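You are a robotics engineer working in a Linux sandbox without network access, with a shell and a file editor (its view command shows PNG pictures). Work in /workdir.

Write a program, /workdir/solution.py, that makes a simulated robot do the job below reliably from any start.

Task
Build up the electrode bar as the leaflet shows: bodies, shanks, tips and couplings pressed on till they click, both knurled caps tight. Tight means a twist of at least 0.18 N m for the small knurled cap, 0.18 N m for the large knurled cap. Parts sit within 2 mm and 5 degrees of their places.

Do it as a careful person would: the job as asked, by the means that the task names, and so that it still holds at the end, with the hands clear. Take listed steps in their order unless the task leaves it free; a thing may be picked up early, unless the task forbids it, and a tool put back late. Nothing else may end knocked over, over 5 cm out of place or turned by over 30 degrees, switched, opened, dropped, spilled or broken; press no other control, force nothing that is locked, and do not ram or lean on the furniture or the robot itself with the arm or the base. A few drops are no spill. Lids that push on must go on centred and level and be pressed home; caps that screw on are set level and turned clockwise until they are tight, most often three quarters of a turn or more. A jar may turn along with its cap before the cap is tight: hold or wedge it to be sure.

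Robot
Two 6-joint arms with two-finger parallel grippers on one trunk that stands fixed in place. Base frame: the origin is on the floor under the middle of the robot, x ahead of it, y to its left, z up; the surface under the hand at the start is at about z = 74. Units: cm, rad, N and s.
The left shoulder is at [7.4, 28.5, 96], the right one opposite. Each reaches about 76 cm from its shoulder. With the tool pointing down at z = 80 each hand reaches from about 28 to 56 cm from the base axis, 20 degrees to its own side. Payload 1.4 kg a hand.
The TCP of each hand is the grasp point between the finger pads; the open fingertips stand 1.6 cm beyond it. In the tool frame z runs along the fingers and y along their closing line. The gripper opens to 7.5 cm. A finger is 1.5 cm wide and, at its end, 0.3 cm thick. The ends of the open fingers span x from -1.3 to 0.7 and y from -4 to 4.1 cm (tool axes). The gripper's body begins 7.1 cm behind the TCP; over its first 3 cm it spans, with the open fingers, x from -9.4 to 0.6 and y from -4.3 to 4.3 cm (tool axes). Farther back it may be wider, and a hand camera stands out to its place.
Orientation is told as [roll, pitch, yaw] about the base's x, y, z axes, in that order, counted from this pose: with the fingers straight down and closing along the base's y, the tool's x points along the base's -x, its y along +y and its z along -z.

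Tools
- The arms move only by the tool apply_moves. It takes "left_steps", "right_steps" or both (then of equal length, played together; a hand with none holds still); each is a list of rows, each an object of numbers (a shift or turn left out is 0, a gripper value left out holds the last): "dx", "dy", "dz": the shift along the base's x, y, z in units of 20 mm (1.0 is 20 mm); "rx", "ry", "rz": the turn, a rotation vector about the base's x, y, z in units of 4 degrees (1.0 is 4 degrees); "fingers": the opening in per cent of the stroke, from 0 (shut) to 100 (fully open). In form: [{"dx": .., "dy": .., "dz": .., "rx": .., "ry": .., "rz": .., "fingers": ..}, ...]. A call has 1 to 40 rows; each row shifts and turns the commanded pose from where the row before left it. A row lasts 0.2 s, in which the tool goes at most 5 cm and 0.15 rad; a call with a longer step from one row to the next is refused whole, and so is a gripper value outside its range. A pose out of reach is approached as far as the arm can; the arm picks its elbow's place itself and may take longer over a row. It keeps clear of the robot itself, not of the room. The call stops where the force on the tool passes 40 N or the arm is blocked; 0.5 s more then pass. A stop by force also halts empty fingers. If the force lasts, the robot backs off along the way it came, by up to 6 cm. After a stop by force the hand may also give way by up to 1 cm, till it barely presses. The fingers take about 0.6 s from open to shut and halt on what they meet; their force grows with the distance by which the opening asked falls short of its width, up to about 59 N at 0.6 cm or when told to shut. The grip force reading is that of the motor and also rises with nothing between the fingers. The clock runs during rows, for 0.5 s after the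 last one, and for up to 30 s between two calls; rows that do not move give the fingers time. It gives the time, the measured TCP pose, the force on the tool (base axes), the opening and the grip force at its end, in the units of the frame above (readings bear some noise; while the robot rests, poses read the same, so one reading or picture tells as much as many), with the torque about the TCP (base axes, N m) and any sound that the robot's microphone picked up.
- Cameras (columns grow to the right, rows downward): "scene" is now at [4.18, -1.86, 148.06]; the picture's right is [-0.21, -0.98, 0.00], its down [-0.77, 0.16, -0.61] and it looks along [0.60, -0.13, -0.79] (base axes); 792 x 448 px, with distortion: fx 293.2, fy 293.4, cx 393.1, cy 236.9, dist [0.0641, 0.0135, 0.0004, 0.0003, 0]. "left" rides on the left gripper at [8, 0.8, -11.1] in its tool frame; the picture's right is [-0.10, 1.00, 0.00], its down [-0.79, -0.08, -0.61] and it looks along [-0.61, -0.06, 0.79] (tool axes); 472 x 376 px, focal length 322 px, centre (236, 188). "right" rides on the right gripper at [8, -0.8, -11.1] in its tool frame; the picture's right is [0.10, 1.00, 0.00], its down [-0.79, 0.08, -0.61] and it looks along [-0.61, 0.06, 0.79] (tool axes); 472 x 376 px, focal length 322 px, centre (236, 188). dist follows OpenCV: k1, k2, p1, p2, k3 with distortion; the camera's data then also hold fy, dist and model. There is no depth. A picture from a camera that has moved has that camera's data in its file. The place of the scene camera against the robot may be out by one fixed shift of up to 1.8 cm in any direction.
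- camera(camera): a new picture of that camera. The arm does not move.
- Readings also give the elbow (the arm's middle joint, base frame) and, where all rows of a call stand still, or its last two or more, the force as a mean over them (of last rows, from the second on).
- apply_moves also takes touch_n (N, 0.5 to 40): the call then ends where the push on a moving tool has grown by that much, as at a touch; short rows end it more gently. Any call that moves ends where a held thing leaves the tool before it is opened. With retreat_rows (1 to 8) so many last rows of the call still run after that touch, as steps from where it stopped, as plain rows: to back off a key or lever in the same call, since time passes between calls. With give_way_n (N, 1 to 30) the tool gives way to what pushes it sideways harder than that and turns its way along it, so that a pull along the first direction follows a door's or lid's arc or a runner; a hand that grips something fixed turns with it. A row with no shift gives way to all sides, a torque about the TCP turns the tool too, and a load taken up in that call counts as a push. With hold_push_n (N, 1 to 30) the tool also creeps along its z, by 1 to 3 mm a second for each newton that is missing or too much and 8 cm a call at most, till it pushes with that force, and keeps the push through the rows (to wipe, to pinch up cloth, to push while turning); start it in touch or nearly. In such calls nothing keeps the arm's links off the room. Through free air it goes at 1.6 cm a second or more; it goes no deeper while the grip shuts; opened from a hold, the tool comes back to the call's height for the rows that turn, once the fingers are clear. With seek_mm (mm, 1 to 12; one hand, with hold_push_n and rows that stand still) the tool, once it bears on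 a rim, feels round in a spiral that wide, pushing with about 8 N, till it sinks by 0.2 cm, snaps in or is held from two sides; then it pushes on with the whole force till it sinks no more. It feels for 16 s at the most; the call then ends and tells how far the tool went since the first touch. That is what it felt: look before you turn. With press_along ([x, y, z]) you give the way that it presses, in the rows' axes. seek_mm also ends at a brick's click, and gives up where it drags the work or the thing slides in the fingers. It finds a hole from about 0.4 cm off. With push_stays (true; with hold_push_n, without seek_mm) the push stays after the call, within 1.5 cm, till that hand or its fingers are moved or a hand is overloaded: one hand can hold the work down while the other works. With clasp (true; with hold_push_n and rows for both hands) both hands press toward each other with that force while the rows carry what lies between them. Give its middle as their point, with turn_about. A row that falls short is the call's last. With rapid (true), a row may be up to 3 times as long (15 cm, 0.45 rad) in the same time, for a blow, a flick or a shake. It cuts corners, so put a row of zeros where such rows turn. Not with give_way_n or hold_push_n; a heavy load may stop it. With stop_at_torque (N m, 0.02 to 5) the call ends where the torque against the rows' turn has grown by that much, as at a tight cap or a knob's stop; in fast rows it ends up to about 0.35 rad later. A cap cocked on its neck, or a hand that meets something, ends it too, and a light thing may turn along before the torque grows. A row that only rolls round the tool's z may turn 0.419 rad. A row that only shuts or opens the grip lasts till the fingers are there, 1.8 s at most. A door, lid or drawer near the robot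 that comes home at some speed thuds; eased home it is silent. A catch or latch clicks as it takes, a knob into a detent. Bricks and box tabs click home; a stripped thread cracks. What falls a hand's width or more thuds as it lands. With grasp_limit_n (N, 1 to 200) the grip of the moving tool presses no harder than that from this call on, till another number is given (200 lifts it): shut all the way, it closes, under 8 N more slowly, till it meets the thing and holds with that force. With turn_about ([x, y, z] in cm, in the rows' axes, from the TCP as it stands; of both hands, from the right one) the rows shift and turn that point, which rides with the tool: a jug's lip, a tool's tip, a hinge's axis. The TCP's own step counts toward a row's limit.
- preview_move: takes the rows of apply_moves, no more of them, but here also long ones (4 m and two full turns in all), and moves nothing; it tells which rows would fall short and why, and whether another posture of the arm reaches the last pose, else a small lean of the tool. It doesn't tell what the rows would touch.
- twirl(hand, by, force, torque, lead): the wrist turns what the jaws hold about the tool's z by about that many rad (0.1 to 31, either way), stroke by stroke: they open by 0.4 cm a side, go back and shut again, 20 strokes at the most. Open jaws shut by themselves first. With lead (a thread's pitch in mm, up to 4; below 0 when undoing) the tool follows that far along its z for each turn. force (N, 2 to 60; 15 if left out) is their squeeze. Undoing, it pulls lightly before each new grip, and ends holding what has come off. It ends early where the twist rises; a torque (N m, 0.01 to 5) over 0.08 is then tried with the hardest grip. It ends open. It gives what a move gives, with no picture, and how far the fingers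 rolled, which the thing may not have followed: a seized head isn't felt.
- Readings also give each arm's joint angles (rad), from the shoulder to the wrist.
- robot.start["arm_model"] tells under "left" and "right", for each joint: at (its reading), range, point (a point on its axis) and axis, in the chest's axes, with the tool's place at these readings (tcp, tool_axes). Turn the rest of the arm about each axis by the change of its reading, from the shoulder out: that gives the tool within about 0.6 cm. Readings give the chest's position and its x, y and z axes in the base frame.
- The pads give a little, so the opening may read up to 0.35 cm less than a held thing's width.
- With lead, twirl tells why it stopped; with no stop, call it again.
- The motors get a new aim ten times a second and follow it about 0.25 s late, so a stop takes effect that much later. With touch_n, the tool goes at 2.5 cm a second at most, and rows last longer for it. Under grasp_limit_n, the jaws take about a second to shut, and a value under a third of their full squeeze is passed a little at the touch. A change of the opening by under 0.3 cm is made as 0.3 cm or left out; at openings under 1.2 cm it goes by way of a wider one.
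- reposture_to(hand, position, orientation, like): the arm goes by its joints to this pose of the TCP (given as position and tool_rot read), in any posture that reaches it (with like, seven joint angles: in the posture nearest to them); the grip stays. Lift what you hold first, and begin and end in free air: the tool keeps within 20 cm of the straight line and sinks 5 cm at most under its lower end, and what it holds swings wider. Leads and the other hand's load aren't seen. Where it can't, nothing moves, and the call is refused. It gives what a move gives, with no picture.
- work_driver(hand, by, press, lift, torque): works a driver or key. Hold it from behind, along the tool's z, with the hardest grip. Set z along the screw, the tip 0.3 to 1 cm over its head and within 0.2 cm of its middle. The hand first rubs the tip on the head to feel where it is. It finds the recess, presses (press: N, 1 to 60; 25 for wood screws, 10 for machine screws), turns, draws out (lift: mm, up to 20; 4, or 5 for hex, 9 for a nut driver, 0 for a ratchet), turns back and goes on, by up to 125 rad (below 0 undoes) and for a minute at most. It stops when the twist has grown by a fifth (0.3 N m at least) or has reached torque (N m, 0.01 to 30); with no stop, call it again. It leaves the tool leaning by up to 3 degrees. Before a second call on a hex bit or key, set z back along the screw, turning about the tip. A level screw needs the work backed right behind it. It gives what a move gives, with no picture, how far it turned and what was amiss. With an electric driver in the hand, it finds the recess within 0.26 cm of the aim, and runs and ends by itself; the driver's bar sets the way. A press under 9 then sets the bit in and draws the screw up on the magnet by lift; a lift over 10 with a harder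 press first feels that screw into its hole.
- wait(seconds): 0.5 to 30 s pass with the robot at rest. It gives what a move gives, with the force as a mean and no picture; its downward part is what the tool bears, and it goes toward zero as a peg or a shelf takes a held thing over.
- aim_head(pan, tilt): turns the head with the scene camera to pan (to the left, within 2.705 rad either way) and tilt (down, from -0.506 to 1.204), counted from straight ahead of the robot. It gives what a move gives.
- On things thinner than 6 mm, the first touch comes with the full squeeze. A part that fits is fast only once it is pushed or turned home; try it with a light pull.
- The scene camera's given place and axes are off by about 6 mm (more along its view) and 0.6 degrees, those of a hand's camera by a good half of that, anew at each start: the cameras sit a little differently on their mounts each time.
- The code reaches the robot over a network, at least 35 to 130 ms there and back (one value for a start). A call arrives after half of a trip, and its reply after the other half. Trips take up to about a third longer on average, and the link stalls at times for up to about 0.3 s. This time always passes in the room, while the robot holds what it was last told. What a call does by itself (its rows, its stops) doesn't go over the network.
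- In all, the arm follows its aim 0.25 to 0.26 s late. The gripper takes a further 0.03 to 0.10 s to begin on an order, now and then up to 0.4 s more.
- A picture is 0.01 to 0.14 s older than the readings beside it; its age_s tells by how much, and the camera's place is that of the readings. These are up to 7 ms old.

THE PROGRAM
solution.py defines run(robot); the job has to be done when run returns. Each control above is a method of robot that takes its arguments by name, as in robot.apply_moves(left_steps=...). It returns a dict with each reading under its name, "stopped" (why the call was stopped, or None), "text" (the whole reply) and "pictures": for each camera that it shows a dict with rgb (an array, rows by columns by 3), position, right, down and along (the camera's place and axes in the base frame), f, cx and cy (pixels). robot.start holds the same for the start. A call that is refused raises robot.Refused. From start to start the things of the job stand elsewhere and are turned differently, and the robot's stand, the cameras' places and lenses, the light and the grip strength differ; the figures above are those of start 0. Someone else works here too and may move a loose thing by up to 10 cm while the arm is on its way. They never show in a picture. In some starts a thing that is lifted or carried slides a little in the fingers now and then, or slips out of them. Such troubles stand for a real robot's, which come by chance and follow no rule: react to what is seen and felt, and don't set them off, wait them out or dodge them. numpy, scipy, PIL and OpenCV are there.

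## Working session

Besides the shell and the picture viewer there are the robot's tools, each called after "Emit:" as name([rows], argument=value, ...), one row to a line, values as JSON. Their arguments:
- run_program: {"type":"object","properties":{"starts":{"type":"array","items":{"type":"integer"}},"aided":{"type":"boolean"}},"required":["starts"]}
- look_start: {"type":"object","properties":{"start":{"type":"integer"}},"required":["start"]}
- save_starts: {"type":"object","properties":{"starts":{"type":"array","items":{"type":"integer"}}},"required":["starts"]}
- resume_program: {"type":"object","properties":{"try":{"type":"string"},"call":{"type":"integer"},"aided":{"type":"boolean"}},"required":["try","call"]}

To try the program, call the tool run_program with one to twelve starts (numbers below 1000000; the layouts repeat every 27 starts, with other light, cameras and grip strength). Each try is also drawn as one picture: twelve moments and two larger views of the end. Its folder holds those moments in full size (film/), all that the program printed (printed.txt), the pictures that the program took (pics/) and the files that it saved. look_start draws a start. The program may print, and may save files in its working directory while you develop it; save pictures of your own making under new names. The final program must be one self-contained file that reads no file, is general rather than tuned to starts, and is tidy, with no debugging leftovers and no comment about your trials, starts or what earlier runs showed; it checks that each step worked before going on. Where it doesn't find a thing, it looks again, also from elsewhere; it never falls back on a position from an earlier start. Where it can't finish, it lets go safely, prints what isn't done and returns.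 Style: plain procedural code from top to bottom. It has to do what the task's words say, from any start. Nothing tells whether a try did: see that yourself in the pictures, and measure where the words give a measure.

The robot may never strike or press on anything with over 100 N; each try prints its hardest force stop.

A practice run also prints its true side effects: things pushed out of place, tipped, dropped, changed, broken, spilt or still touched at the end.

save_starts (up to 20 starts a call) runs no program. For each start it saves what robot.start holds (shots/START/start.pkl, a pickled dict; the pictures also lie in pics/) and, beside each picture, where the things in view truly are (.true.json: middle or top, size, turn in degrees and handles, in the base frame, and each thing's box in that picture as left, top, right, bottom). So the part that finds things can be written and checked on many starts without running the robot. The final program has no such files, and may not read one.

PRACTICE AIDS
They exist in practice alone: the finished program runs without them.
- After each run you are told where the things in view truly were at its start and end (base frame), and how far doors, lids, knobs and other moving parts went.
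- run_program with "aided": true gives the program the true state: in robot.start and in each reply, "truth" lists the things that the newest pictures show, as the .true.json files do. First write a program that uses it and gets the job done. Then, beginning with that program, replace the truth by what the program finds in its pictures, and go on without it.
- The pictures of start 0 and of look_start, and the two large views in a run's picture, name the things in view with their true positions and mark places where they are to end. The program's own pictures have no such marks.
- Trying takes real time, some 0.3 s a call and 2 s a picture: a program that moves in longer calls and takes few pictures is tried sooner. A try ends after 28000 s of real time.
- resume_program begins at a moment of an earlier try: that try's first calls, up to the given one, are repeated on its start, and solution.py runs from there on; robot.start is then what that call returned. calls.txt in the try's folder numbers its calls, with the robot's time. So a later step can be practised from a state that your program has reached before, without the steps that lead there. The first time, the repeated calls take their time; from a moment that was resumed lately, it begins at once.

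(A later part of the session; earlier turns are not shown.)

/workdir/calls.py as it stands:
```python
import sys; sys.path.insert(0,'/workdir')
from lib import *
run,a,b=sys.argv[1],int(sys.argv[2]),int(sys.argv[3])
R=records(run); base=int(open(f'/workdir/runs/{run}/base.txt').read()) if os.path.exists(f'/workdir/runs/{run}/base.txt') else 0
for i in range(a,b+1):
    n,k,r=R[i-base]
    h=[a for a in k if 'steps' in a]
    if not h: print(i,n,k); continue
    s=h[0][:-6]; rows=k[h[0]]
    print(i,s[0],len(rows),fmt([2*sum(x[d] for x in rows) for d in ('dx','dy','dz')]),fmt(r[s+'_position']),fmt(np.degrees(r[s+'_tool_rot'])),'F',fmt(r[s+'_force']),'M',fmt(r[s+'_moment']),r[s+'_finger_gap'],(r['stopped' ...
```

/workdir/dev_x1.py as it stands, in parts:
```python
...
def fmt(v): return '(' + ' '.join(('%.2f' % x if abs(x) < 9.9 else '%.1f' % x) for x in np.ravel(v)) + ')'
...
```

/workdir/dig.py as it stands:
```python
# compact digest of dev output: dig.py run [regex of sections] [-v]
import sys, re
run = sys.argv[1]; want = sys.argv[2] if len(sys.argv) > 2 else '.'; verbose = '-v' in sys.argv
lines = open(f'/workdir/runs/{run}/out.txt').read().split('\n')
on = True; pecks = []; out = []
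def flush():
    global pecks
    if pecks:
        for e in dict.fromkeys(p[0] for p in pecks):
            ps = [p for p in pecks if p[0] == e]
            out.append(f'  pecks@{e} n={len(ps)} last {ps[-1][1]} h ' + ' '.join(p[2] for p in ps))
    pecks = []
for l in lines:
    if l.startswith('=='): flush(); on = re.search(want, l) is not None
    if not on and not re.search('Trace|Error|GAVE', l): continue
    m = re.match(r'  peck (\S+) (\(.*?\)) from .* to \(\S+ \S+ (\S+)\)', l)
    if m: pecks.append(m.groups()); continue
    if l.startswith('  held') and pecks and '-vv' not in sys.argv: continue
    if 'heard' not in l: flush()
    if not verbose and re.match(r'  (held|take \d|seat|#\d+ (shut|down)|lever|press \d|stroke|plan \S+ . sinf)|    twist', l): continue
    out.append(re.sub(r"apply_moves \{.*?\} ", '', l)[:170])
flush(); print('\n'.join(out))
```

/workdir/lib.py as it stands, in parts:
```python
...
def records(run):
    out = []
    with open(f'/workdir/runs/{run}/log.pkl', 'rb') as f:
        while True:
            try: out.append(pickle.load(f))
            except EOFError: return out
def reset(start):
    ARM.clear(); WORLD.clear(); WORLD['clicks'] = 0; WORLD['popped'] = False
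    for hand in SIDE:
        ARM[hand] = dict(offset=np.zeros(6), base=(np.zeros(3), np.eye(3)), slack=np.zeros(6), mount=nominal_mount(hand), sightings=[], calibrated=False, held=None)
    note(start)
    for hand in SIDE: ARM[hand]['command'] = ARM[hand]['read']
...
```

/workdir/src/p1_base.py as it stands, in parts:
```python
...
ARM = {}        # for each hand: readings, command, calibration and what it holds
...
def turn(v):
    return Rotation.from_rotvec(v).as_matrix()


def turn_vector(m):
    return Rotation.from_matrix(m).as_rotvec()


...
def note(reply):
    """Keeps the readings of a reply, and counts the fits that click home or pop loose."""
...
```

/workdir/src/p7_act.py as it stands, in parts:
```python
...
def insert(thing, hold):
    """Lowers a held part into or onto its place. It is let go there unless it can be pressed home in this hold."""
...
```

```bash
cd /workdir; cat > tmp/jd.py <<'E'
import sys; sys.path.insert(0,'/workdir')
from lib import *
run,s=sys.argv[1],sys.argv[2]
R=records(run); reset(R[0][2])
cmd=ARM[s]['read']; last=np.zeros(3)
for i in range(1,len(R)):
    n,k,r=R[i]; note(r)
    if s+'_steps' in k:
        p,m=cmd
        for x in k[s+'_steps']:
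            p=p+2*np.array([x['dx'],x['dy'],x['dz']]); m=turn(np.radians(4*np.array([x['rx'],x['ry'],x['rz']])))@m
        cmd=(p,m)
    d=cmd[0]-ARM[s]['read'][0]
    if np.linalg.norm(d-last)>float(sys.argv[3]) or r.get('stopped') or 'out of reach' in r.get('text',''):
        print(i,n,[x[0] for x in k if 'steps' in x],fmt(ARM[s]['read'][0]),'d',fmt(d),fmt(np.degrees(turn_vector(cmd[1]@ARM[s]['read'][1].T))),'bend %.2f'%(ARM[s]['q'][2]-.24),(r.get('stopped') or '')[:60]); last=d
E
python3 tmp/jd.py 048_start57 left 0.6 | head -70 | cut -c1-200
```

```text
36 apply_moves ['l'] (62.1 38.1 92.0) d (0.20 0.20 0.56) (-0.06 -0.85 -0.16) bend 0.45 
38 apply_moves ['l'] (62.3 38.4 93.0) d (0.05 0.10 -0.08) (-0.35 -0.25 -0.25) bend 0.38 
44 apply_moves ['l'] (59.3 12.1 90.0) d (0.11 0.22 0.55) (0.05 -0.71 0.09) bend 0.67 
49 apply_moves ['l'] (20.5 50.6 100.3) d (-0.14 -0.15 0.00) (-0.01 0.47 -0.11) bend 1.49 
98 apply_moves ['l'] (54.3 -5.56 79.8) d (0.52 -0.41 1.54) (-0.93 -1.78 -0.11) bend 1.10 
100 apply_moves ['l'] (46.3 -8.52 83.6) d (0.15 -0.15 0.64) (0.15 -1.35 0.01) bend 0.97 
106 apply_moves ['l'] (46.1 -8.64 81.8) d (0.24 -0.09 -0.19) (-0.25 -1.15 0.24) bend 0.94 
107 apply_moves ['l'] (46.1 -8.66 82.7) d (0.29 -0.40 1.50) (-0.64 -1.85 0.03) bend 0.94 
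109 apply_moves ['l'] (46.4 -8.77 82.8) d (0.25 -0.12 0.61) (-0.34 -1.10 0.33) bend 0.93 
112 apply_moves ['l'] (46.1 -8.78 81.9) d (0.12 -0.23 -0.12) (-0.26 -1.24 0.05) bend 0.93 
113 apply_moves ['l'] (46.1 -8.83 82.5) d (0.45 -0.18 1.73) (-1.09 -1.83 0.49) bend 0.93 
116 apply_moves ['l'] (45.9 -9.09 83.0) d (0.21 -0.26 0.85) (-0.34 -1.58 -0.00) bend 0.92 
121 apply_moves ['l'] (45.9 -8.83 81.8) d (0.25 -0.29 0.09) (-0.43 -1.10 -0.13) bend 0.93 
122 apply_moves ['l'] (46.0 -8.76 82.8) d (0.36 -0.35 1.33) (-0.75 -1.72 0.11) bend 0.93 
125 apply_moves ['l'] (46.1 -8.59 81.9) d (0.10 -0.07 -0.24) (-0.01 -0.50 0.25) bend 0.96 
126 apply_moves ['l'] (46.1 -8.44 82.7) d (0.37 -0.45 1.50) (-0.94 -1.73 0.36) bend 0.98 
128 apply_moves ['l'] (45.8 -8.79 82.9) d (0.02 -0.45 0.47) (-0.04 -0.99 -0.15) bend 0.95 
131 apply_moves ['l'] (45.9 -8.78 81.0) d (0.14 -0.39 -0.43) (-0.80 -0.70 -0.16) bend 0.93 
132 apply_moves ['l'] (45.8 -8.80 81.1) d (0.10 -0.18 0.38) (0.06 -0.42 -0.18) bend 0.94 
543 apply_moves ['r'] (20.1 49.9 100.0) d (-0.07 -0.09 0.20) (0.19 -0.06 0.06) bend 1.52 stopped in row 12 (right hand): the torque grew by the amoun
671 apply_moves ['r'] (20.1 49.9 100.0) d (-0.07 -0.09 0.20) (0.19 -0.06 0.06) bend 1.52 stopped in row 13 (right hand): the torque grew by the amoun
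709 apply_moves ['l'] (46.9 -3.56 86.7) d (-0.11 -0.17 0.81) (-0.44 -0.27 0.32) bend 0.70 
712 apply_moves ['l'] (47.0 -3.66 87.3) d (-0.21 -0.07 0.12) (-0.18 0.16 -0.12) bend 0.68 
713 apply_moves ['l'] (45.4 -5.85 87.3) d (0.10 -0.08 0.66) (-0.84 -0.61 0.20) bend 0.80 
719 apply_moves ['l'] (20.3 49.9 100.0) d (-0.32 -0.11 0.22) (0.18 0.15 0.61) bend 1.52 
756 apply_moves ['l'] (53.0 29.6 79.4) d (0.08 -0.06 0.72) (0.21 -0.89 -0.29) bend 0.91 
758 apply_moves ['l'] (53.1 29.4 77.7) d (-0.34 -0.08 -0.17) (-0.11 0.42 -0.19) bend 0.94 
762 apply_moves ['l'] (53.3 29.6 78.5) d (0.22 -0.00 1.05) (0.07 -1.17 0.09) bend 0.92 
767 apply_moves ['l'] (51.0 23.9 77.5) d (0.02 -0.25 0.34) (-0.02 0.11 -0.14) bend 1.29 
780 apply_moves ['l'] (50.2 26.6 77.9) d (-0.28 -0.18 -0.20) (-0.50 0.28 -0.02) bend 1.27 
783 apply_moves ['l'] (50.0 25.7 78.6) d (0.45 -0.14 1.17) (-0.67 -1.37 0.30) bend 1.28 
785 apply_moves ['l'] (47.8 -0.91 90.3) d (-0.14 -0.37 1.10) (-1.70 0.24 -0.30) bend 0.85 
797 apply_moves ['l'] (47.9 -1.13 84.4) d (-0.13 -0.38 -0.10) (-0.97 0.28 -0.40) bend 0.89 
798 apply_moves ['l'] (47.9 -1.05 84.8) d (0.04 -0.36 1.76) (-1.42 -0.81 -0.21) bend 0.89 
800 apply_moves ['l'] (48.0 -0.83 85.0) d (0.02 -0.18 0.96) (-1.36 -0.00 -0.11) bend 0.87 
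802 apply_moves ['l'] (47.9 -0.99 85.0) d (0.06 -0.34 1.55) (-1.53 -0.60 -0.40) bend 0.88 
803 apply_moves ['l'] (48.0 -1.09 84.5) d (-0.05 -0.27 0.03) (-0.98 0.24 -0.25) bend 0.88 
804 apply_moves ['l'] (48.0 -0.93 85.2) d (0.06 -0.32 1.56) (-1.44 -0.72 -0.20) bend 0.88 
807 apply_moves ['l'] (48.0 -0.85 83.8) d (-0.06 -0.23 0.67) (-1.30 0.20 -0.31) bend 0.89 
819 apply_moves ['l'] (48.0 -2.99 83.2) d (-0.14 -0.11 -0.03) (0.06 0.16 0.28) bend 0.30 
822 apply_moves ['l'] (47.8 -3.21 82.4) d (-1.18 0.84 -2.79) (2.92 3.23 0.18) bend 0.29 
823 apply_moves ['l'] (47.7 -3.08 82.2) d (-1.84 1.28 -4.51) (4.38 5.22 0.12) bend 0.32 
824 apply_moves ['l'] (47.7 -3.08 82.0) d (-2.51 1.78 -5.81) (5.46 6.76 0.08) bend 0.30 
825 apply_moves ['l'] (48.2 -3.44 83.0) d (-0.53 0.25 -0.24) (0.87 1.23 0.14) bend 0.29 
826 apply_moves ['l'] (47.1 -2.64 81.5) d (0.57 -0.55 1.26) (-1.46 -1.90 0.05) bend 0.29 
827 apply_moves ['l'] (46.1 -1.75 80.7) d (0.82 -0.49 4.93) (-1.98 -3.05 0.18) bend 0.29 stopped in row 2 (left hand): the force on the tool passed i
829 apply_moves ['l'] (20.5 49.7 101.0) d (0.46 -0.34 4.05) (1.51 -2.08 0.12) bend 1.49 
837 apply_moves ['r'] (20.5 49.7 101.0) d (0.48 -0.32 4.07) (1.51 -2.08 0.12) bend 1.50 
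942 apply_moves ['l'] (53.4 -4.26 93.8) d (-4.68 0.77 1.29) (9.78 12.9 1.61) bend 0.19 
943 apply_moves ['l'] (54.1 -4.81 93.9) d (-5.40 1.32 1.22) (10.8 14.8 1.71) bend 0.20 
944 apply_moves ['l'] (50.0 -2.81 90.0) d (-7.46 1.32 1.72) (12.5 18.7 1.51) bend 0.33 
945 apply_moves ['l'] (48.2 -2.71 90.3) d (-8.03 0.76 1.33) (13.1 20.9 1.17) bend 0.40 
946 apply_moves ['l'] (47.0 -2.99 89.1) d (-7.77 0.46 1.78) (13.6 21.4 0.72) bend 0.44 
952 apply_moves ['l'] (46.9 -2.49 87.6) d (-7.64 -0.08 0.93) (13.0 20.5 -0.16) bend 0.47 
963 apply_moves ['l'] (46.9 -2.55 86.1) d (-7.90 -0.68 1.03) (11.9 20.4 -0.96) bend 0.52 
964 apply_moves ['l'] (47.4 -2.80 86.1) d (-8.48 -0.43 1.06) (12.4 21.9 -1.23) bend 0.53 
965 apply_moves ['l'] (47.5 -2.42 85.7) d (-9.14 1.93 -2.38) (18.0 25.0 0.71) bend 0.60 
966 apply_moves ['l'] (47.5 -2.39 85.5) d (-9.74 2.71 -4.15) (20.4 26.8 0.56) bend 0.62 
967 apply_moves ['l'] (47.5 -2.41 85.3) d (-10.3 3.40 -5.50) (22.4 28.1 0.51) bend 0.62 
968 apply_moves ['l'] (47.6 -2.43 84.9) d (-11.0 4.13 -6.58) (24.3 29.3 0.37) bend 0.61 
969 apply_moves ['l'] (47.6 -2.52 84.8) d (-11.6 4.96 -7.85) (26.3 30.4 0.35) bend 0.60 
970 apply_moves ['l'] (47.5 -2.48 84.3) d (-12.0 5.48 -8.41) (27.6 31.2 0.21) bend 0.61 
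971 apply_moves ['l'] (47.9 -2.75 85.6) d (-13.0 6.33 -10.8) (30.8 33.5 -0.45) bend 0.62 stopped in row 4 (left hand): the arm was blocked (hand on s
972 apply_moves ['l'] (47.9 -2.82 85.8) d (-13.6 6.71 -11.3) (33.2 33.8 -0.32) bend 0.54 
973 apply_moves ['l'] (47.6 -2.42 84.7) d (-13.3 6.31 -10.2) (31.8 32.5 -0.11) bend 0.53 
974 apply_moves ['l'] (48.7 -3.33 86.4) d (-14.2 6.81 -9.29) (32.4 35.0 1.14) bend 0.37 
977 apply_moves ['l'] (49.3 -4.41 86.4) d (-13.7 7.24 -9.22) (35.2 33.8 8.91) bend 0.32 stopped in row 2 (left hand): the force on the tool passed i
978 apply_moves ['l'] (48.8 -4.25 86.2) d (-13.5 6.96 -7.50) (35.8 32.8 12.8) bend 0.32 stopped in row 2 (left hand): the force on the tool passed i
979 apply_moves ['l'] (48.0 -4.52 84.0) d (-12.9 7.09 -3.69) (43.8 26.2 31.9) bend 0.06 stopped in row 2 (left hand): the force on the tool passed i
981 apply_moves ['l'] (46.9 -3.31 85.6) d (-12.1 6.54 -1.72) (38.2 26.0 28.5) bend 0.06 stopped in row 2 (left hand): the arm was blocked; the comma
```

```bash
cd /workdir; cat > tmp/stops.py <<'E'
import sys; sys.path.insert(0,'/workdir')
from lib import *
import re
for d in sorted(sum([glob.glob(f'/workdir/runs/{r}_start*') for r in sys.argv[1:]],[])):
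    run=os.path.basename(d)
    if not os.path.isdir(d): continue
    R=records(run); out=open(d+'/out.txt').read()
    lows=[]
    for i in range(1,len(R)):
        n,k,r=R[i]
        h=[x for x in k if 'steps' in x]
        if not h: continue
        s=h[0][:-6]; q=r[s+'_joint angles']; b=q[3]-.24
        if b<0.42: lows.append((i,round(b,2)))
        if (r['stopped'] and 'torque' not in r['stopped']) or 'out of reach' in r['text']:
            print(run,i,s[0],'bend %.2f'%b,fmt(r[s+'_position']),(r['stopped'] or 'OUT OF REACH')[18:90])
    groups=[]
    for i,b in lows:
        if groups and i-groups[-1][1]<4: groups[-1][1]=i; groups[-1][2]=min(b,groups[-1][2])
        else: groups.append([i,i,b])
    print('   ',run,'low:',' '.join(f'{a}-{b}:{c}' for a,b,c in groups))
E
python3 tmp/stops.py 047 048 | cut -c1-220
```

```text
047_start27 681 r bend 0.70 (54.9 1.73 78.6) right hand): the held thing left the tool; the commanded pose is now the
    047_start27 low: 69-70:0.41 369-372:0.31 377-377:0.42 388-391:0.4 396-403:0.4 410-410:0.4 714-723:0.34 885-886:0.39 896-896:0.31
047_start31 327 r bend 0.74 (47.6 -4.27 79.8) right hand): the arm was blocked (hand on something outside); the comman
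047_start31 655 r bend 1.82 (38.8 -14.5 79.9) right hand): the held thing left the tool; the commanded pose is now the
    047_start31 low: 65-66:0.35
047_start33 992 l bend 0.66 (48.1 2.51 80.5) left hand): the force on the tool passed its limit at 40 N (the readings
    047_start33 low: 713-713:0.31
    047_start36 low: 37-38:0.41 373-374:0.41 886-891:0.36 1035-1038:0.29 1048-1054:0.33 1158-1161:0.32 1226-1226:0.38
    047_start39 low: 34-35:0.4 682-699:0.31
    047_start40 low: 
    047_start41 low: 177-183:0.35 196-196:0.41 200-210:0.14
047_start43 88 r bend 1.66 (39.6 -29.0 81.3) right hand): the held thing left the tool; the commanded pose is now the
    047_start43 low: 414-415:0.39 538-539:0.36 543-545:0.38
    047_start56 low: 924-927:0.35
047_start59 372 r bend 0.46 (47.9 12.0 95.0) right hand): the held thing left the tool; the commanded pose is now the
    047_start59 low: 
    047_start61 low: 30-32:0.39 137-138:0.41 949-953:0.39 1311-1311:0.41
047_start62 825 r bend 1.72 (30.4 3.61 80.1) 
047_start62 826 r bend 1.73 (30.4 3.54 80.0) 
047_start62 827 r bend 1.73 (30.4 3.54 80.0) 
047_start62 828 r bend 1.73 (30.4 3.54 80.0) 
047_start62 829 r bend 1.73 (30.4 3.54 80.0) 
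047_start62 830 r bend 1.73 (30.4 3.54 80.0) 
047_start62 831 r bend 1.73 (30.4 3.53 80.0) 
047_start62 833 r bend 1.73 (30.4 3.53 80.0) 
047_start62 834 r bend 1.73 (30.4 3.53 80.0) 
047_start62 835 r bend 1.73 (30.4 3.56 80.0) 
047_start62 911 l bend 0.68 (67.0 12.8 85.8) left hand): the held thing left the tool; the commanded pose is now the 
047_start62 930 l bend 1.24 (54.1 15.4 82.0) left hand): the held thing left the tool; the commanded pose is now the 
047_start62 1003 l bend 0.60 (52.7 3.03 85.0) left hand): the arm was blocked; the commanded pose is now the measured 
    047_start62 low: 78-78:0.42 224-241:0.31 246-246:0.31 534-535:0.39 745-750:0.39 916-918:0.42 1140-1143:0.38 1154-1154:0.41
    048_start45 low: 488-488:0.42 516-516:0.4 651-651:0.36
    048_start46 low: 81-83:0.31 214-217:0.37
    048_start55 low: 33-34:0.4 764-767:0.28
048_start57 827 l bend 0.27 (46.1 -1.75 80.7) left hand): the force on the tool passed its limit at 40 N (the readings
048_start57 837 r bend 0.81 (33.8 -11.5 80.0) 
048_start57 942 l bend 0.20 (53.4 -4.26 93.8) 
048_start57 944 l bend 0.34 (50.0 -2.81 90.0) 
048_start57 945 l bend 0.41 (48.2 -2.71 90.3) 
048_start57 971 l bend 0.62 (47.9 -2.75 85.6) left hand): the arm was blocked (hand on something outside); the command
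048_start57 977 l bend 0.32 (49.3 -4.41 86.4) left hand): the force on the tool passed its limit at 40 N (the readings
048_start57 978 l bend 0.33 (48.8 -4.25 86.2) left hand): the force on the tool passed its limit at 43 N (the readings
048_start57 979 l bend 0.03 (48.0 -4.52 84.0) left hand): the force on the tool passed its limit at 92 N (the readings
048_start57 981 l bend -0.05 (46.9 -3.31 85.6) left hand): the arm was blocked; the commanded pose is now the measured 
    048_start57 low: 38-39:0.38 818-827:0.26 942-945:0.2 974-984:-0.05
048_start63 1070 l bend 0.70 (52.8 17.6 80.6) left hand): the force on the tool passed its limit at 40 N (the readings
    048_start63 low: 15-16:0.38 941-944:0.27 955-957:0.35 1088-1092:0.35
048_start64 1115 r bend 1.19 (48.0 -14.2 80.6) right hand): the force on the tool passed its limit at 40 N (the reading
    048_start64 low: 45-46:0.37 644-644:0.32 763-766:0.34
048_start65 589 r bend 0.84 (50.7 -13.6 84.1) right hand): the held thing left the tool; the commanded pose is now the
048_start65 1003 r bend 1.39 (48.3 -24.4 80.8) right hand): the force on the tool passed its limit at 40 N (the reading
    048_start65 low: 23-24:0.4 359-362:0.39 667-667:0.32 738-741:0.39
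    048_start69 low: 251-252:0.4 268-269:0.41 645-646:0.39 705-706:0.39 783-784:0.4
    048_start70 low: 669-670:0.41 679-679:0.42 831-834:0.39
    048_start71 low: 777-780:0.41
048_start86 947 l bend 0.87 (47.6 -0.35 84.5) left hand): the arm was blocked; the commanded pose is now the measured 
    048_start86 low: 687-689:0.31 747-750:0.41 849-851:0.4 866-868:0.4
048_start88 201 l bend 0.73 (52.8 7.86 79.6) left hand): the arm was blocked (hand on something outside); the command
048_start88 1274 l bend 0.61 (53.1 17.8 80.2) left hand): the force on the tool passed its limit at 40 N (the readings
    048_start88 low: 24-26:0.38 1000-1000:0.36
```

```bash
cd /workdir; python3 calls.py 048_start63 1066 1073 | cut -c1-170; python3 calls.py 048_start64 1111 1118 | cut -c1-170; python3 calls.py 048_start65 999 1006 | cut -c1-170;  python3 calls.py 048_start88 1270 1277 | cut -c1-170; python3 calls.py 048_start57 818 829 | cut -c1-170; python3 calls.py 048_start86 940 962 | cut -c1-170
```

```text
1066 l 1 (0.00 0.00 0.00) (52.8 17.7 81.1) (2.46 -8.42 59.5) F (-1.20 0.90 0.20) M (0.03 0.01 -0.03) 1.88 
1067 l 9 (-1.73 0.27 -2.81) (52.7 17.7 81.0) (2.29 -8.31 59.4) F (2.80 -2.00 8.80) M (0.11 -0.08 0.02) 1.86 
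1068 l 7 (-0.96 0.32 -1.63) (52.6 17.7 80.9) (2.46 -8.31 59.4) F (1.80 -0.30 14.4) M (0.16 -0.08 0.03) 1.86 
1069 l 7 (-0.81 0.26 -1.27) (52.6 17.7 80.8) (2.81 -8.31 59.1) F (-2.80 0.60 16.8) M (0.12 -0.19 0.02) 1.86 
1070 l 7 (-0.85 0.27 -1.23) (52.8 17.6 80.6) (2.41 -8.19 59.2) F (1.70 -0.40 1.30) M (-0.02 0.14 -0.05) 1.86 stopped in row 4 (left hand): 
1071 l 2 (-0.31 0.21 -0.17) (52.8 17.5 80.7) (2.58 -8.31 59.1) F (12.3 -2.50 0.70) M (-0.11 0.07 -0.04) 1.86 
1072 l 1 (0.00 0.00 0.00) (52.3 17.6 80.3) (3.61 -8.02 59.0) F (-9.30 2.70 0.70) M (-0.11 -0.07 -0.08) 3.17 
1073 l 4 (-0.23 -0.81 3.73) (51.9 17.3 83.5) (4.01 -7.79 59.0) F (-5.60 2.10 -2.30) M (0.01 -0.06 0.02) 3.17 
1111 r 1 (0.00 0.00 0.00) (48.1 -14.2 81.1) (2.18 -7.10 -81.9) F (0.50 -0.70 -1.00) M (0.02 -0.04 0.01) 1.85 
1112 r 10 (-1.81 -0.77 -3.32) (48.0 -14.2 80.9) (2.06 -7.22 -82.1) F (-1.70 -0.30 10.8) M (-0.13 0.03 0.03) 1.85 
1113 r 7 (-0.93 -0.39 -1.38) (48.0 -14.2 80.7) (1.89 -7.22 -82.0) F (0.50 -0.50 14.1) M (-0.15 0.03 0.05) 1.85 
1114 r 6 (-0.78 -0.32 -1.07) (48.0 -14.2 80.6) (1.89 -7.22 -82.0) F (0.60 0.50 17.6) M (-0.18 0.07 0.01) 1.85 
1115 r 6 (-0.80 -0.33 -1.03) (48.0 -14.2 80.6) (2.01 -7.10 -82.2) F (1.80 -0.50 1.60) M (0.09 -0.04 -0.02) 1.85 stopped in row 3 (right hand):
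1116 r 2 (-0.26 -0.19 -0.04) (48.0 -14.3 80.6) (1.89 -7.10 -82.2) F (0.20 1.00 1.40) M (-0.05 0.03 -0.08) 1.85 
1117 r 1 (0.00 0.00 0.00) (48.0 -14.3 80.5) (1.83 -7.10 -81.9) F (-1.00 -0.10 0.90) M (-0.01 -0.03 -0.02) 3.14 
1118 r 4 (0.21 0.86 3.89) (47.7 -13.8 83.5) (1.09 -7.22 -81.7) F (0.70 -0.90 0.10) M (-0.03 -0.02 0.02) 3.14 
999 r 8 (-1.49 -0.34 -2.20) (48.2 -24.4 81.2) (4.81 -10.4 -91.2) F (-1.70 1.60 7.60) M (-0.03 0.03 0.01) 1.87 
1000 r 7 (-0.92 -0.20 -1.23) (48.2 -24.4 81.0) (4.81 -10.4 -91.2) F (0.90 0.90 12.2) M (-0.03 0.17 0.01) 1.83 
1001 r 6 (-0.77 -0.17 -0.95) (48.2 -24.4 80.9) (4.70 -10.4 -91.2) F (0.40 0.40 16.2) M (-0.04 0.18 0.04) 1.83 
1002 r 6 (-0.79 -0.17 -0.92) (48.1 -24.4 80.7) (4.58 -10.4 -91.1) F (-0.80 -0.90 19.0) M (-0.04 0.14 0.03) 1.83 
1003 r 6 (-0.82 -0.17 -0.90) (48.3 -24.4 80.8) (5.10 -10.2 -91.2) F (1.90 -0.60 1.60) M (0.02 -0.11 0.01) 1.83 stopped in row 2 (right hand):
1004 r 2 (-0.27 -0.06 0.03) (48.2 -24.4 80.8) (5.10 -10.3 -91.2) F (5.80 0.90 0.80) M (-0.01 0.06 0.00) 1.83 
1005 r 1 (0.00 0.00 0.00) (48.2 -24.4 80.8) (4.93 -10.3 -91.1) F (-1.10 -0.20 1.20) M (0.00 -0.03 0.00) 3.16 
1006 r 4 (0.37 0.95 3.78) (48.0 -23.7 83.7) (4.30 -10.3 -90.9) F (-1.30 -1.00 -1.30) M (0.02 -0.03 0.02) 3.16 
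1270 l 1 (0.00 0.00 0.00) (53.1 17.7 80.8) (4.70 -9.68 60.8) F (-1.20 0.60 0.20) M (-0.06 0.03 -0.02) 1.86 
1271 l 10 (-1.66 0.92 -3.40) (53.0 17.8 80.7) (4.58 -9.9 61.0) F (-1.60 0.10 11.1) M (-0.01 -0.08 -0.01) 1.86 
1272 l 7 (-0.98 0.32 -1.66) (53.0 17.9 80.5) (4.70 -9.9 60.9) F (-0.80 0.40 14.0) M (-0.02 -0.14 0.01) 1.86 
1273 l 7 (-0.83 0.27 -1.29) (52.9 17.9 80.4) (4.93 -9.9 60.7) F (-1.80 0.10 18.2) M (-0.02 -0.19 0.05) 1.86 
1274 l 7 (-0.87 0.28 -1.26) (53.1 17.8 80.2) (4.41 -9.68 61.0) F (3.40 -1.50 0.20) M (-0.04 0.12 -0.05) 1.86 stopped in row 2 (left hand): 
1275 l 2 (-0.29 0.07 -0.17) (53.1 17.8 80.2) (4.81 -9.74 60.9) F (-1.90 0.50 0.30) M (-0.04 0.03 0.01) 1.86 
1276 l 1 (0.00 0.00 0.00) (52.8 17.9 80.1) (5.50 -9.57 60.7) F (0.30 0.20 -0.20) M (-0.04 0.01 -0.01) 3.16 
1277 l 4 (-0.18 -0.80 3.93) (52.4 17.6 83.2) (6.07 -9.68 60.6) F (-7.80 2.50 -1.40) M (0.00 -0.09 -0.01) 3.16 
818 l 4 (1.10 -0.15 -1.85) (47.7 -2.79 84.2) (-5.10 -14.1 -38.3) F (-9.30 5.90 -2.70) M (-0.03 -0.07 0.01) 3.5 
819 l 5 (0.06 -0.16 -1.71) (48.0 -2.99 83.2) (-5.10 -14.2 -38.0) F (-11.0 7.20 -0.80) M (-0.05 -0.03 0.03) 3.5 
820 l 4 (0.04 0.03 -0.16) (47.9 -2.97 82.6) (-4.98 -13.9 -38.4) F (-2.60 1.80 -1.50) M (0.02 0.01 0.00) 3.5 
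821 l 1 (0.00 0.00 0.00) (48.1 -3.12 82.8) (-4.98 -14.3 -38.4) F (-7.20 5.50 -0.20) M (-0.07 -0.09 0.00) 2.11 
822 l 10 (-1.23 0.70 -3.31) (47.8 -3.21 82.4) (-4.93 -13.8 -38.5) F (-8.50 5.80 5.30) M (-0.05 -0.06 -0.06) 2.11 
823 l 8 (-0.75 0.58 -1.92) (47.7 -3.08 82.2) (-4.81 -13.6 -38.5) F (-8.30 5.50 10.4) M (0.04 -0.13 0.02) 2.11 
824 l 7 (-0.64 0.49 -1.50) (47.7 -3.08 82.0) (-4.70 -13.4 -38.5) F (-2.50 1.30 14.7) M (0.17 -0.07 0.05) 2.11 
825 l 9 (2.47 -1.89 6.57) (48.2 -3.44 83.0) (-4.58 -15.2 -38.5) F (-14.0 10.4 -0.40) M (0.12 0.03 -0.01) 2.11 
826 l 1 (0.00 0.00 0.00) (47.1 -2.64 81.5) (-4.70 -11.3 -38.4) F (-21.2 16.2 -4.60) M (-0.02 -0.05 0.00) 3.31 
827 l 4 (-0.72 0.95 2.81) (46.1 -1.75 80.7) (-4.70 -7.79 -38.3) F (9.10 -6.50 -1.20) M (0.03 0.07 0.00) 3.31 stopped in row 2 (left hand): 
828 camera {'camera': 'left'}
829 l 24 (-26.0 51.6 19.4) (20.5 49.7 101.0) (-0.80 -6.82 29.7) F (1.50 1.70 1.30) M (-0.01 0.01 0.02) 3.31 
940 l 8 (-1.28 1.02 -2.03) (47.6 -0.17 84.4) (-1.43 -21.3 -47.1) F (0.10 -0.10 10.0) M (0.03 -0.04 0.03) 1.86 
941 l 5 (0.26 -0.19 0.25) (47.6 -0.18 84.4) (-1.60 -20.9 -47.0) F (-1.10 1.50 10.0) M (0.00 -0.08 0.03) 1.86 
942 l 8 (-1.31 0.97 -1.85) (47.6 -0.11 84.3) (-1.78 -20.8 -47.0) F (-2.30 0.90 13.5) M (0.02 -0.10 0.02) 1.86 
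943 l 7 (-1.09 0.81 -1.39) (47.5 -0.11 84.2) (-1.72 -20.5 -47.1) F (1.70 0.50 18.1) M (-0.01 -0.06 0.00) 1.86 
944 l 7 (-1.13 0.83 -1.31) (47.4 -0.03 84.0) (-1.66 -20.2 -47.2) F (-1.00 0.60 21.2) M (-0.08 -0.10 -0.01) 1.86 
945 l 7 (-1.16 0.86 -1.22) (47.2 0.08 83.8) (-1.89 -19.6 -47.2) F (0.50 -0.70 23.7) M (-0.09 -0.13 -0.01) 1.86 
946 l 6 (-0.89 0.66 -0.86) (47.1 0.17 83.3) (-2.01 -19.2 -47.2) F (2.00 -0.40 26.5) M (-0.05 -0.15 -0.02) 1.86 
947 l 6 (-0.90 0.67 -0.81) (47.6 -0.35 84.5) (-1.89 -21.3 -47.3) F (0.10 -0.20 2.90) M (-0.01 0.00 0.00) 1.86 stopped in row 4 (left hand): 
948 l 3 (-0.50 0.48 -0.97) (47.6 -0.33 84.5) (-1.49 -21.4 -47.5) F (-2.70 2.20 5.50) M (-0.13 -0.04 -0.06) 1.86 
949 l 1 (0.00 0.00 0.00) (47.1 0.11 83.7) (-1.49 -20.0 -47.1) F (-2.60 1.90 2.10) M (-0.09 -0.07 0.00) 3.16 
950 l 4 (-0.68 1.14 3.64) (45.7 1.51 85.6) (-1.89 -17.9 -47.0) F (1.00 -1.90 -0.90) M (-0.01 -0.06 0.04) 3.16 
951 camera {'camera': 'left'}
952 camera {'camera': 'left'}
953 l 15 (1.59 -1.35 0.28) (47.5 0.40 86.2) (0.97 2.41 -147.1) F (-5.80 6.40 0.20) M (-0.04 -0.01 0.03) 3.16 
954 l 2 (0.00 0.00 0.00) (47.5 0.39 86.2) (0.97 2.41 -147.1) F (0.00 0.90 0.10) M (-0.07 0.01 0.05) 3.16 
955 l 2 (0.57 -0.43 1.51) (48.0 -0.19 87.9) (1.49 0.17 -147.4) F (-8.60 6.40 -3.00) M (-0.04 -0.07 0.04) 3.16 
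956 l 2 (0.17 0.21 -0.35) (48.1 0.16 87.6) (1.03 0.11 -147.4) F (-3.90 3.30 -1.10) M (0.04 -0.07 -0.01) 3.16 
957 camera {'camera': 'left'}
958 l 3 (-0.27 -0.28 -1.23) (47.9 0.01 85.8) (1.09 0.29 -147.5) F (5.90 -5.10 -0.30) M (0.02 0.00 -0.01) 3.16 
959 l 6 (-0.14 0.06 -2.23) (47.9 -0.06 84.1) (0.92 0.17 -147.4) F (-4.30 3.50 -0.50) M (0.00 -0.02 -0.02) 3.16 
960 l 1 (0.00 0.00 0.00) (48.0 -0.19 84.2) (1.38 0.57 -147.5) F (2.20 -2.40 1.60) M (0.00 -0.03 -0.02) 1.88 
961 l 10 (-1.84 0.84 -3.52) (47.9 -0.07 83.7) (1.20 0.17 -147.5) F (2.10 -1.20 8.30) M (0.01 0.02 0.01) 1.88 
962 l 8 (-1.15 0.51 -1.89) (47.8 -0.03 83.5) (0.80 0.00 -147.5) F (0.70 -1.40 12.5) M (0.01 -0.07 0.02) 1.88 
```

```bash
cd /workdir; python3 dig.py 048_start69 'large body' | head -60 | cut -c1-220; cat runs/048_start69/printed.txt | tail -5 | cut -c1-300
```

```text
left 4 (-0.02 0.90 -0.12 -3.67 0.67 1.27) (0.16 -0.62) (7.93 0.73 -10.7)
right 4 (-0.72 1.35 -0.08 -2.97 -4.61 2.13) (-0.46 -0.99) (7.85 -0.97 -10.7)
bar (53.0 -0.90 74.0) (0.00 0.00 0.46) lost []
== large body t 200.9
  examine (49.4 -25.9 75.7) fit 0.99 seen 0.85 lead 0.68 T[0.14 -0.09 -0.04 t90/90] #126
  plan 5.3 r s90 l1.8 c0.2 yaw-38 -> r s90 l1.8 c0.0 yaw-90 (45.0 -24.0 75.7)
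  examine (44.5 -24.2 75.7) fit 0.97 seen 1.00 lead 0.68 T[0.13 -0.15 -0.03 t90/90] #148
  plan 2.8 r s-40 l3.3 c1.5 yaw91 -> r s-40 l3.3 c1.4 yaw-90 
  pecks@1.6 n=2 last (-0.05 -0.02) h 1.47 0.47
  in (-0.09 0.02 0.18) F (-6.40 -2.00 1.60)
  left T[0.03 0.10 -0.13 t0/0]
  resync r (-0.09 2.11 -3.81 1.15 0.19 -0.54) (-0.06 2.30 -3.70 1.43 0.26 -0.41) bend 38 178
  over (0.47 0.48 0.81 0.86 0.48 0.35 0.30 0.32) 0.62 (-0.03 -0.00 -0.03) T[0.03 0.10 -0.13 t0/0] #186
  TROUBLE the fingers didn't close on the large body 202
  resync r (0.16 -2.25 3.74 -2.01 0.41 0.41) (0.17 -2.34 3.96 -2.18 0.42 0.54) bend 47 205
  resync r (-0.20 -0.90 1.91 -1.71 0.03 -0.25) (-0.20 -0.90 1.91 -1.71 0.03 -0.25) bend 42 221
  resync l (-0.19 0.81 -1.89 1.29 -0.27 -0.33) (-0.22 0.69 -1.56 1.11 -0.40 -0.35) bend 25 267
  examine (52.2 -3.77 79.8) fit 0.00 seen 0.00 lead 0.00 T[-0.80 0.43 0.92 t90/0] #283
  examine (52.2 -3.77 79.8) fit 0.92 seen 0.11 lead 0.92 T[-0.80 0.43 0.92 t90/0] #286
  examine (52.2 -3.77 79.8) fit 0.26 seen 0.17 lead 0.09 T[-0.80 0.43 0.92 t90/0] #289
  resync r (-0.07 -0.56 1.06 -1.16 -0.12 -0.03) (-0.07 -0.56 1.08 -1.18 -0.12 -0.03) bend 60 305
  resync r (0.70 0.08 0.02 0.75 0.06 0.41) (0.70 0.08 0.02 0.75 0.06 0.41) bend 104 316
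  TROUBLE the large body is nowhere to be seen 344
  TROUBLE the large body is nowhere to be seen 410
  resync l (0.07 1.05 -2.02 1.00 -0.11 -0.06) (0.09 0.93 -1.72 0.78 -0.07 0.07) bend 32 461
  resync l (0.02 -0.90 1.71 -1.25 -0.05 0.28) (-0.00 -0.89 1.76 -1.31 -0.06 0.25) bend 61 469
  examine (52.3 -3.59 79.8) fit 0.00 seen 0.00 lead 0.00 T[-0.68 0.61 0.92 t90/0] #485
  examine (52.4 -3.49 79.8) fit 0.76 seen 0.33 lead 0.44 T[-0.65 0.71 0.93 t90/0] #488
  examine (52.4 -3.49 79.8) fit 0.76 seen 0.33 lead 0.42 T[-0.65 0.71 0.93 t90/0] #491
  resync r (-0.13 -0.04 0.53 -1.19 -0.10 0.06) (-0.14 -0.15 0.75 -1.33 -0.13 -0.06) bend 26 513
  resync r (-0.06 0.24 -0.98 1.12 -0.31 0.42) (-0.06 0.24 -0.98 1.12 -0.31 0.42) bend 78 524
  resync r (0.36 -1.49 3.02 -1.56 0.16 -0.15) (0.43 -1.59 3.18 -1.68 0.13 -0.18) bend 28 529
  TROUBLE the large body is nowhere to be seen 554
  resync r (-0.25 -0.94 1.86 -1.14 -0.39 -0.01) (-0.30 -0.93 1.78 -1.08 -0.40 -0.06) bend 43 563
  TROUBLE the large body is nowhere to be seen 617
  TROUBLE the large body is nowhere to be seen 678
  resync r (-0.21 0.62 -1.55 0.91 -0.45 -0.14) (-0.20 0.61 -1.51 0.88 -0.45 -0.13) bend 26 701
  resync r (0.00 -0.85 2.19 -1.62 0.07 0.01) (0.00 -0.66 1.87 -1.37 0.08 -0.03) bend 33 715
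  resync r (-0.00 0.88 -2.17 1.41 -0.15 0.25) (0.03 0.81 -2.13 1.37 -0.06 0.16) bend 29 720
  resync r (-0.40 0.39 0.20 -0.43 0.16 -0.82) (-0.42 0.29 0.27 -0.51 0.13 -0.84) bend 88 725
  resync l (0.05 -0.52 1.08 -1.12 0.19 0.10) (0.06 -0.52 1.07 -1.11 0.19 0.11) bend 30 737
  TROUBLE the large body is nowhere to be seen 746
  resync r (0.69 1.03 -1.61 0.82 0.18 0.60) (0.69 1.01 -1.57 0.80 0.18 0.61) bend 72 752
  resync r (-0.73 -0.30 0.38 -0.35 -0.14 -0.47) (-0.73 -0.30 0.38 -0.35 -0.14 -0.47) bend 86 762
  resync r (0.07 0.16 -1.77 1.04 0.08 0.32) (0.07 0.15 -1.73 1.01 0.08 0.32) bend 23 782
  resync l (-0.09 -0.35 0.58 -1.15 -0.44 -0.54) (-0.09 -0.35 0.58 -1.15 -0.44 -0.54) bend 58 794
  resync l (0.08 -0.74 1.74 -1.13 0.79 0.08) (0.08 -0.83 1.96 -1.26 0.82 0.19) bend 40 802
  TROUBLE the large body is nowhere to be seen 815
  resync r (-0.06 -0.81 3.13 -2.93 0.57 -0.50) (-0.06 -0.78 3.07 -2.88 0.58 -0.44) bend 36 818
  resync r (0.03 -1.10 1.78 -0.87 0.29 0.12) (0.04 -1.09 1.79 -0.90 0.34 0.23) bend 48 846
  resync r (0.40 1.33 -1.43 1.04 0.07 0.63) (0.32 1.22 -1.27 0.79 0.08 0.41) bend 96 851
  TROUBLE the large body is nowhere to be seen 886
Stopped: the large body is nowhere to be seen
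Not done: large body, small bush, large bush, small pin, large pin, small cap, large cap, long tube, short tube, long shank, short shank, first tip, second tip, blue coup
```

```bash
cd /workdir; python3 calls.py 048_start69 170 206 | cut -c1-150; sed -n '/== large body/,/TROUBLE/p' runs/048_start69/out.txt | tail -22 | cut -c1-220
```

```text
170 r 2 (-0.30 0.53 -0.24) (52.9 -3.59 81.8) (-0.57 35.6 -88.2) F (1.90 0.20 -2.30) M (0.03 -0.02 0.03) 3.32 
171 r 9 (-0.10 -0.36 -2.12) (53.0 -3.80 80.2) (-0.29 35.7 -88.3) F (8.20 1.80 -3.70) M (-0.09 0.01 -0.02) 3.32 
172 r 4 (0.21 0.14 -0.86) (53.0 -3.74 80.0) (-0.29 35.9 -88.1) F (-6.40 -2.00 1.60) M (-0.16 0.05 -0.05) 3.32 
173 r 2 (-0.45 -0.48 -0.15) (53.0 -3.76 80.0) (-0.29 35.9 -88.2) F (4.30 0.80 -0.30) M (-0.13 0.06 0.00) 3.32 
174 r 1 (0.00 0.00 0.00) (53.0 -3.78 80.0) (-0.17 35.9 -88.2) F (3.70 0.60 0.60) M (-0.02 0.05 -0.02) 4.72 
175 r 4 (-0.18 -2.40 2.99) (52.7 -6.07 82.5) (-0.63 35.9 -88.5) F (3.80 0.90 -1.60) M (-0.03 0.00 -0.03) 4.72 
176 camera {'camera': 'right'}
177 r 21 (-0.86 1.32 1.25) (51.2 -5.20 84.0) (-3.90 -16.8 32.6) F (-9.50 -4.90 -2.20) M (0.05 0.00 -0.02) 4.72 
178 r 2 (0.00 0.00 0.00) (51.4 -5.11 84.2) (-3.90 -17.4 32.7) F (-8.20 -4.80 -0.80) M (0.02 -0.02 0.01) 4.72 
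179 r 1 (0.64 0.19 -0.25) (52.4 -4.65 84.2) (-4.41 -17.7 33.0) F (-12.5 -7.60 -1.10) M (0.05 -0.06 0.02) 4.72 
180 r 2 (-0.10 0.26 0.25) (52.5 -4.50 84.3) (-4.30 -17.8 33.2) F (-2.20 -4.00 0.20) M (-0.02 -0.02 -0.01) 4.72 
181 r 5 (-0.23 -0.10 -0.05) (52.2 -4.63 83.8) (-4.30 -17.3 33.2) F (3.50 2.80 0.40) M (0.00 0.00 -0.01) 4.72 
182 r 5 (0.16 0.13 0.51) (52.4 -4.41 84.2) (-4.41 -18.0 33.2) F (2.20 1.20 -0.30) M (0.01 -0.04 0.01) 4.72 
183 r 5 (0.39 -0.23 0.29) (52.6 -4.54 84.7) (-4.41 -19.1 33.0) F (0.20 1.30 -0.60) M (-0.01 -0.01 -0.02) 4.72 
184 r 7 (-0.16 -0.11 -0.07) (52.5 -4.67 84.7) (-4.41 -18.9 33.1) F (-6.90 -3.60 -1.10) M (0.05 -0.15 -0.08) 4.72 
185 r 7 (-0.22 0.13 -0.39) (52.2 -4.60 84.3) (-4.47 -18.0 33.3) F (-12.6 -7.10 -2.10) M (0.03 -0.09 0.00) 4.72 
186 camera {'camera': 'right'}
187 r 4 (0.59 0.69 -2.22) (53.1 -3.92 82.7) (-4.58 -19.2 33.4) F (-0.60 -1.60 0.40) M (0.00 -0.01 0.03) 4.72 
188 r 7 (0.24 -0.31 0.72) (53.1 -4.13 82.7) (-4.30 -19.1 33.0) F (-0.40 -0.60 -0.10) M (0.00 0.01 -0.01) 4.72 
189 r 6 (0.01 0.12 0.02) (53.1 -4.10 82.7) (-4.53 -19.1 33.1) F (0.20 -0.50 -0.20) M (0.02 -0.02 0.02) 4.72 
190 r 7 (-0.12 0.03 -0.03) (53.0 -4.04 82.8) (-4.41 -19.1 33.1) F (2.80 0.90 0.00) M (0.02 0.02 -0.01) 4.72 
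191 r 7 (0.02 0.01 -0.18) (53.1 -4.01 82.8) (-4.41 -19.3 33.1) F (0.40 0.80 1.00) M (0.00 0.00 -0.02) 4.72 
192 r 8 (0.05 0.04 0.21) (53.0 -3.99 82.7) (-4.41 -19.1 33.1) F (-0.80 -0.10 0.50) M (-0.02 0.02 0.03) 4.72 
193 r 6 (0.45 0.45 -1.88) (53.7 -3.62 81.6) (-4.41 -19.4 33.1) F (-0.70 -0.20 -0.10) M (-0.03 0.03 0.00) 4.72 
194 r 9 (0.01 0.03 0.52) (53.6 -3.60 81.4) (-4.30 -19.4 33.2) F (0.90 0.00 -0.80) M (0.00 0.01 0.00) 4.72 
195 r 8 (-0.12 -0.14 -0.06) (53.6 -3.59 81.7) (-4.53 -19.0 33.4) F (-2.30 -1.40 0.70) M (0.01 0.01 0.02) 4.72 
196 r 9 (0.33 0.06 0.08) (53.8 -3.59 81.5) (-4.53 -19.8 33.0) F (3.50 1.50 -0.50) M (0.01 0.00 -0.01) 4.72 
197 r 9 (-0.15 -0.08 -0.03) (53.7 -3.62 81.7) (-4.35 -19.3 33.2) F (-0.60 -0.40 -0.10) M (-0.02 -0.01 -0.04) 4.72 
198 r 9 (0.18 0.04 0.03) (53.7 -3.62 81.2) (-4.41 -19.5 33.2) F (3.60 2.60 -0.50) M (0.00 0.05 0.00) 4.72 
199 r 1 (0.00 0.00 0.00) (54.8 -3.01 82.0) (-4.41 -22.6 33.1) F (2.10 2.20 0.20) M (0.05 -0.07 0.03) 0.0 
200 r 3 (1.51 0.79 0.10) (55.3 -2.72 82.0) (-4.64 -22.8 33.1) F (-0.50 -0.20 -0.10) M (0.00 0.01 0.01) 0.0 
201 r 1 (0.00 0.00 0.00) (55.4 -2.78 82.0) (-4.70 -22.7 33.1) F (-1.20 -0.80 -0.40) M (0.02 0.03 -0.02) 4.63 
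202 r 4 (-0.68 -0.76 3.40) (54.9 -3.37 85.0) (-4.81 -22.9 33.1) F (8.20 4.60 1.20) M (0.03 0.01 -0.02) 4.63 
203 r 1 (0.00 0.00 0.00) (54.6 -3.55 84.8) (-4.93 -22.0 33.1) F (-2.00 0.20 -1.10) M (0.03 -0.02 -0.05) 0.0 
204 r 19 (-0.38 -1.89 -1.71) (54.3 -5.47 83.2) (-0.40 19.4 -93.5) F (-3.30 -0.80 0.50) M (-0.02 -0.02 0.00) 0.0 
205 r 2 (0.00 0.00 0.00) (54.3 -5.47 83.2) (-0.40 19.4 -93.4) F (-1.40 0.00 0.00) M (-0.04 -0.04 0.01) 0.0 
206 r 1 (-0.50 -0.12 0.18) (53.8 -5.63 83.3) (-0.23 19.3 -93.7) F (-1.20 0.40 -1.20) M (-0.01 0.07 0.02) 0.0 
  #133 shut 3.34 err (-0.10 -0.01 -0.11) 0.3deg gap 3.31
  held 0.90 (-0.01 0.00 -0.01) 0.8deg T[-0.01 0.08 -0.10 t92/90] #135 
  plan 5.1 r sinf l0.0 c0.0 yaw-37 -> r sinf l0.0 c0.0 yaw-90 (45.0 -24.0 75.7)
  held 0.93 (-0.00 -0.00 0.00) 0.2deg T[0.11 0.01 -0.09 t90/88] #138 
  #141 down err (-0.17 0.03 -0.08) 0.3deg gap 3.31
  examine (44.5 -24.2 75.7) fit 0.97 seen 1.00 lead 0.68 T[0.13 -0.15 -0.03 t90/90] #148
  plan 2.8 r s-40 l3.3 c1.5 yaw91 -> r s-40 l3.3 c1.4 yaw-90 
  take 0.99 0.91 (-0.21 -0.01 -0.09) T[-0.08 -0.16 -0.12 t92/90] #152
  #156 shut 3.34 err (-0.01 -0.02 -0.03) 0.3deg gap 3.32
  held 0.85 (0.02 -0.01 -0.01) 0.4deg T[-0.12 -0.15 -0.11 t91/90] #158 
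  plan 0.6 r sinf l0.0 c0.8 yaw90 -> r sinf l0.0 c0.6 yaw-90 
  seat (-0.09 0.06 -0.02) (0.11 -0.01)
  held 0.99 (-0.02 0.00 0.10) -0.4deg T[-0.02 0.09 0.05 t0/1] #161 
  peck 1.6 (-0.09 0.06) from (-0.02 -0.01 2.11) to (-0.12 0.08 1.47) F (-2.60 -0.90 1.60)
  held 0.99 (-0.01 0.00 0.01) -0.1deg T[-0.10 0.18 0.11 t1/2] #168 
  peck 1.6 (-0.05 -0.02) from (-0.08 0.00 2.08) to (-0.10 -0.02 0.47) F (8.20 1.80 -3.70)
  in (-0.09 0.02 0.18) F (-6.40 -2.00 1.60)
  left T[0.03 0.10 -0.13 t0/0]
  resync r (-0.09 2.11 -3.81 1.15 0.19 -0.54) (-0.06 2.30 -3.70 1.43 0.26 -0.41) bend 38 178
  over (0.47 0.48 0.81 0.86 0.48 0.35 0.30 0.32) 0.62 (-0.03 -0.00 -0.03) T[0.03 0.10 -0.13 t0/0] #186
  #199 shut 3.34 err (1.78 1.07 1.23) 4.6deg gap 0.0
  TROUBLE the fingers didn't close on the large body 202
```

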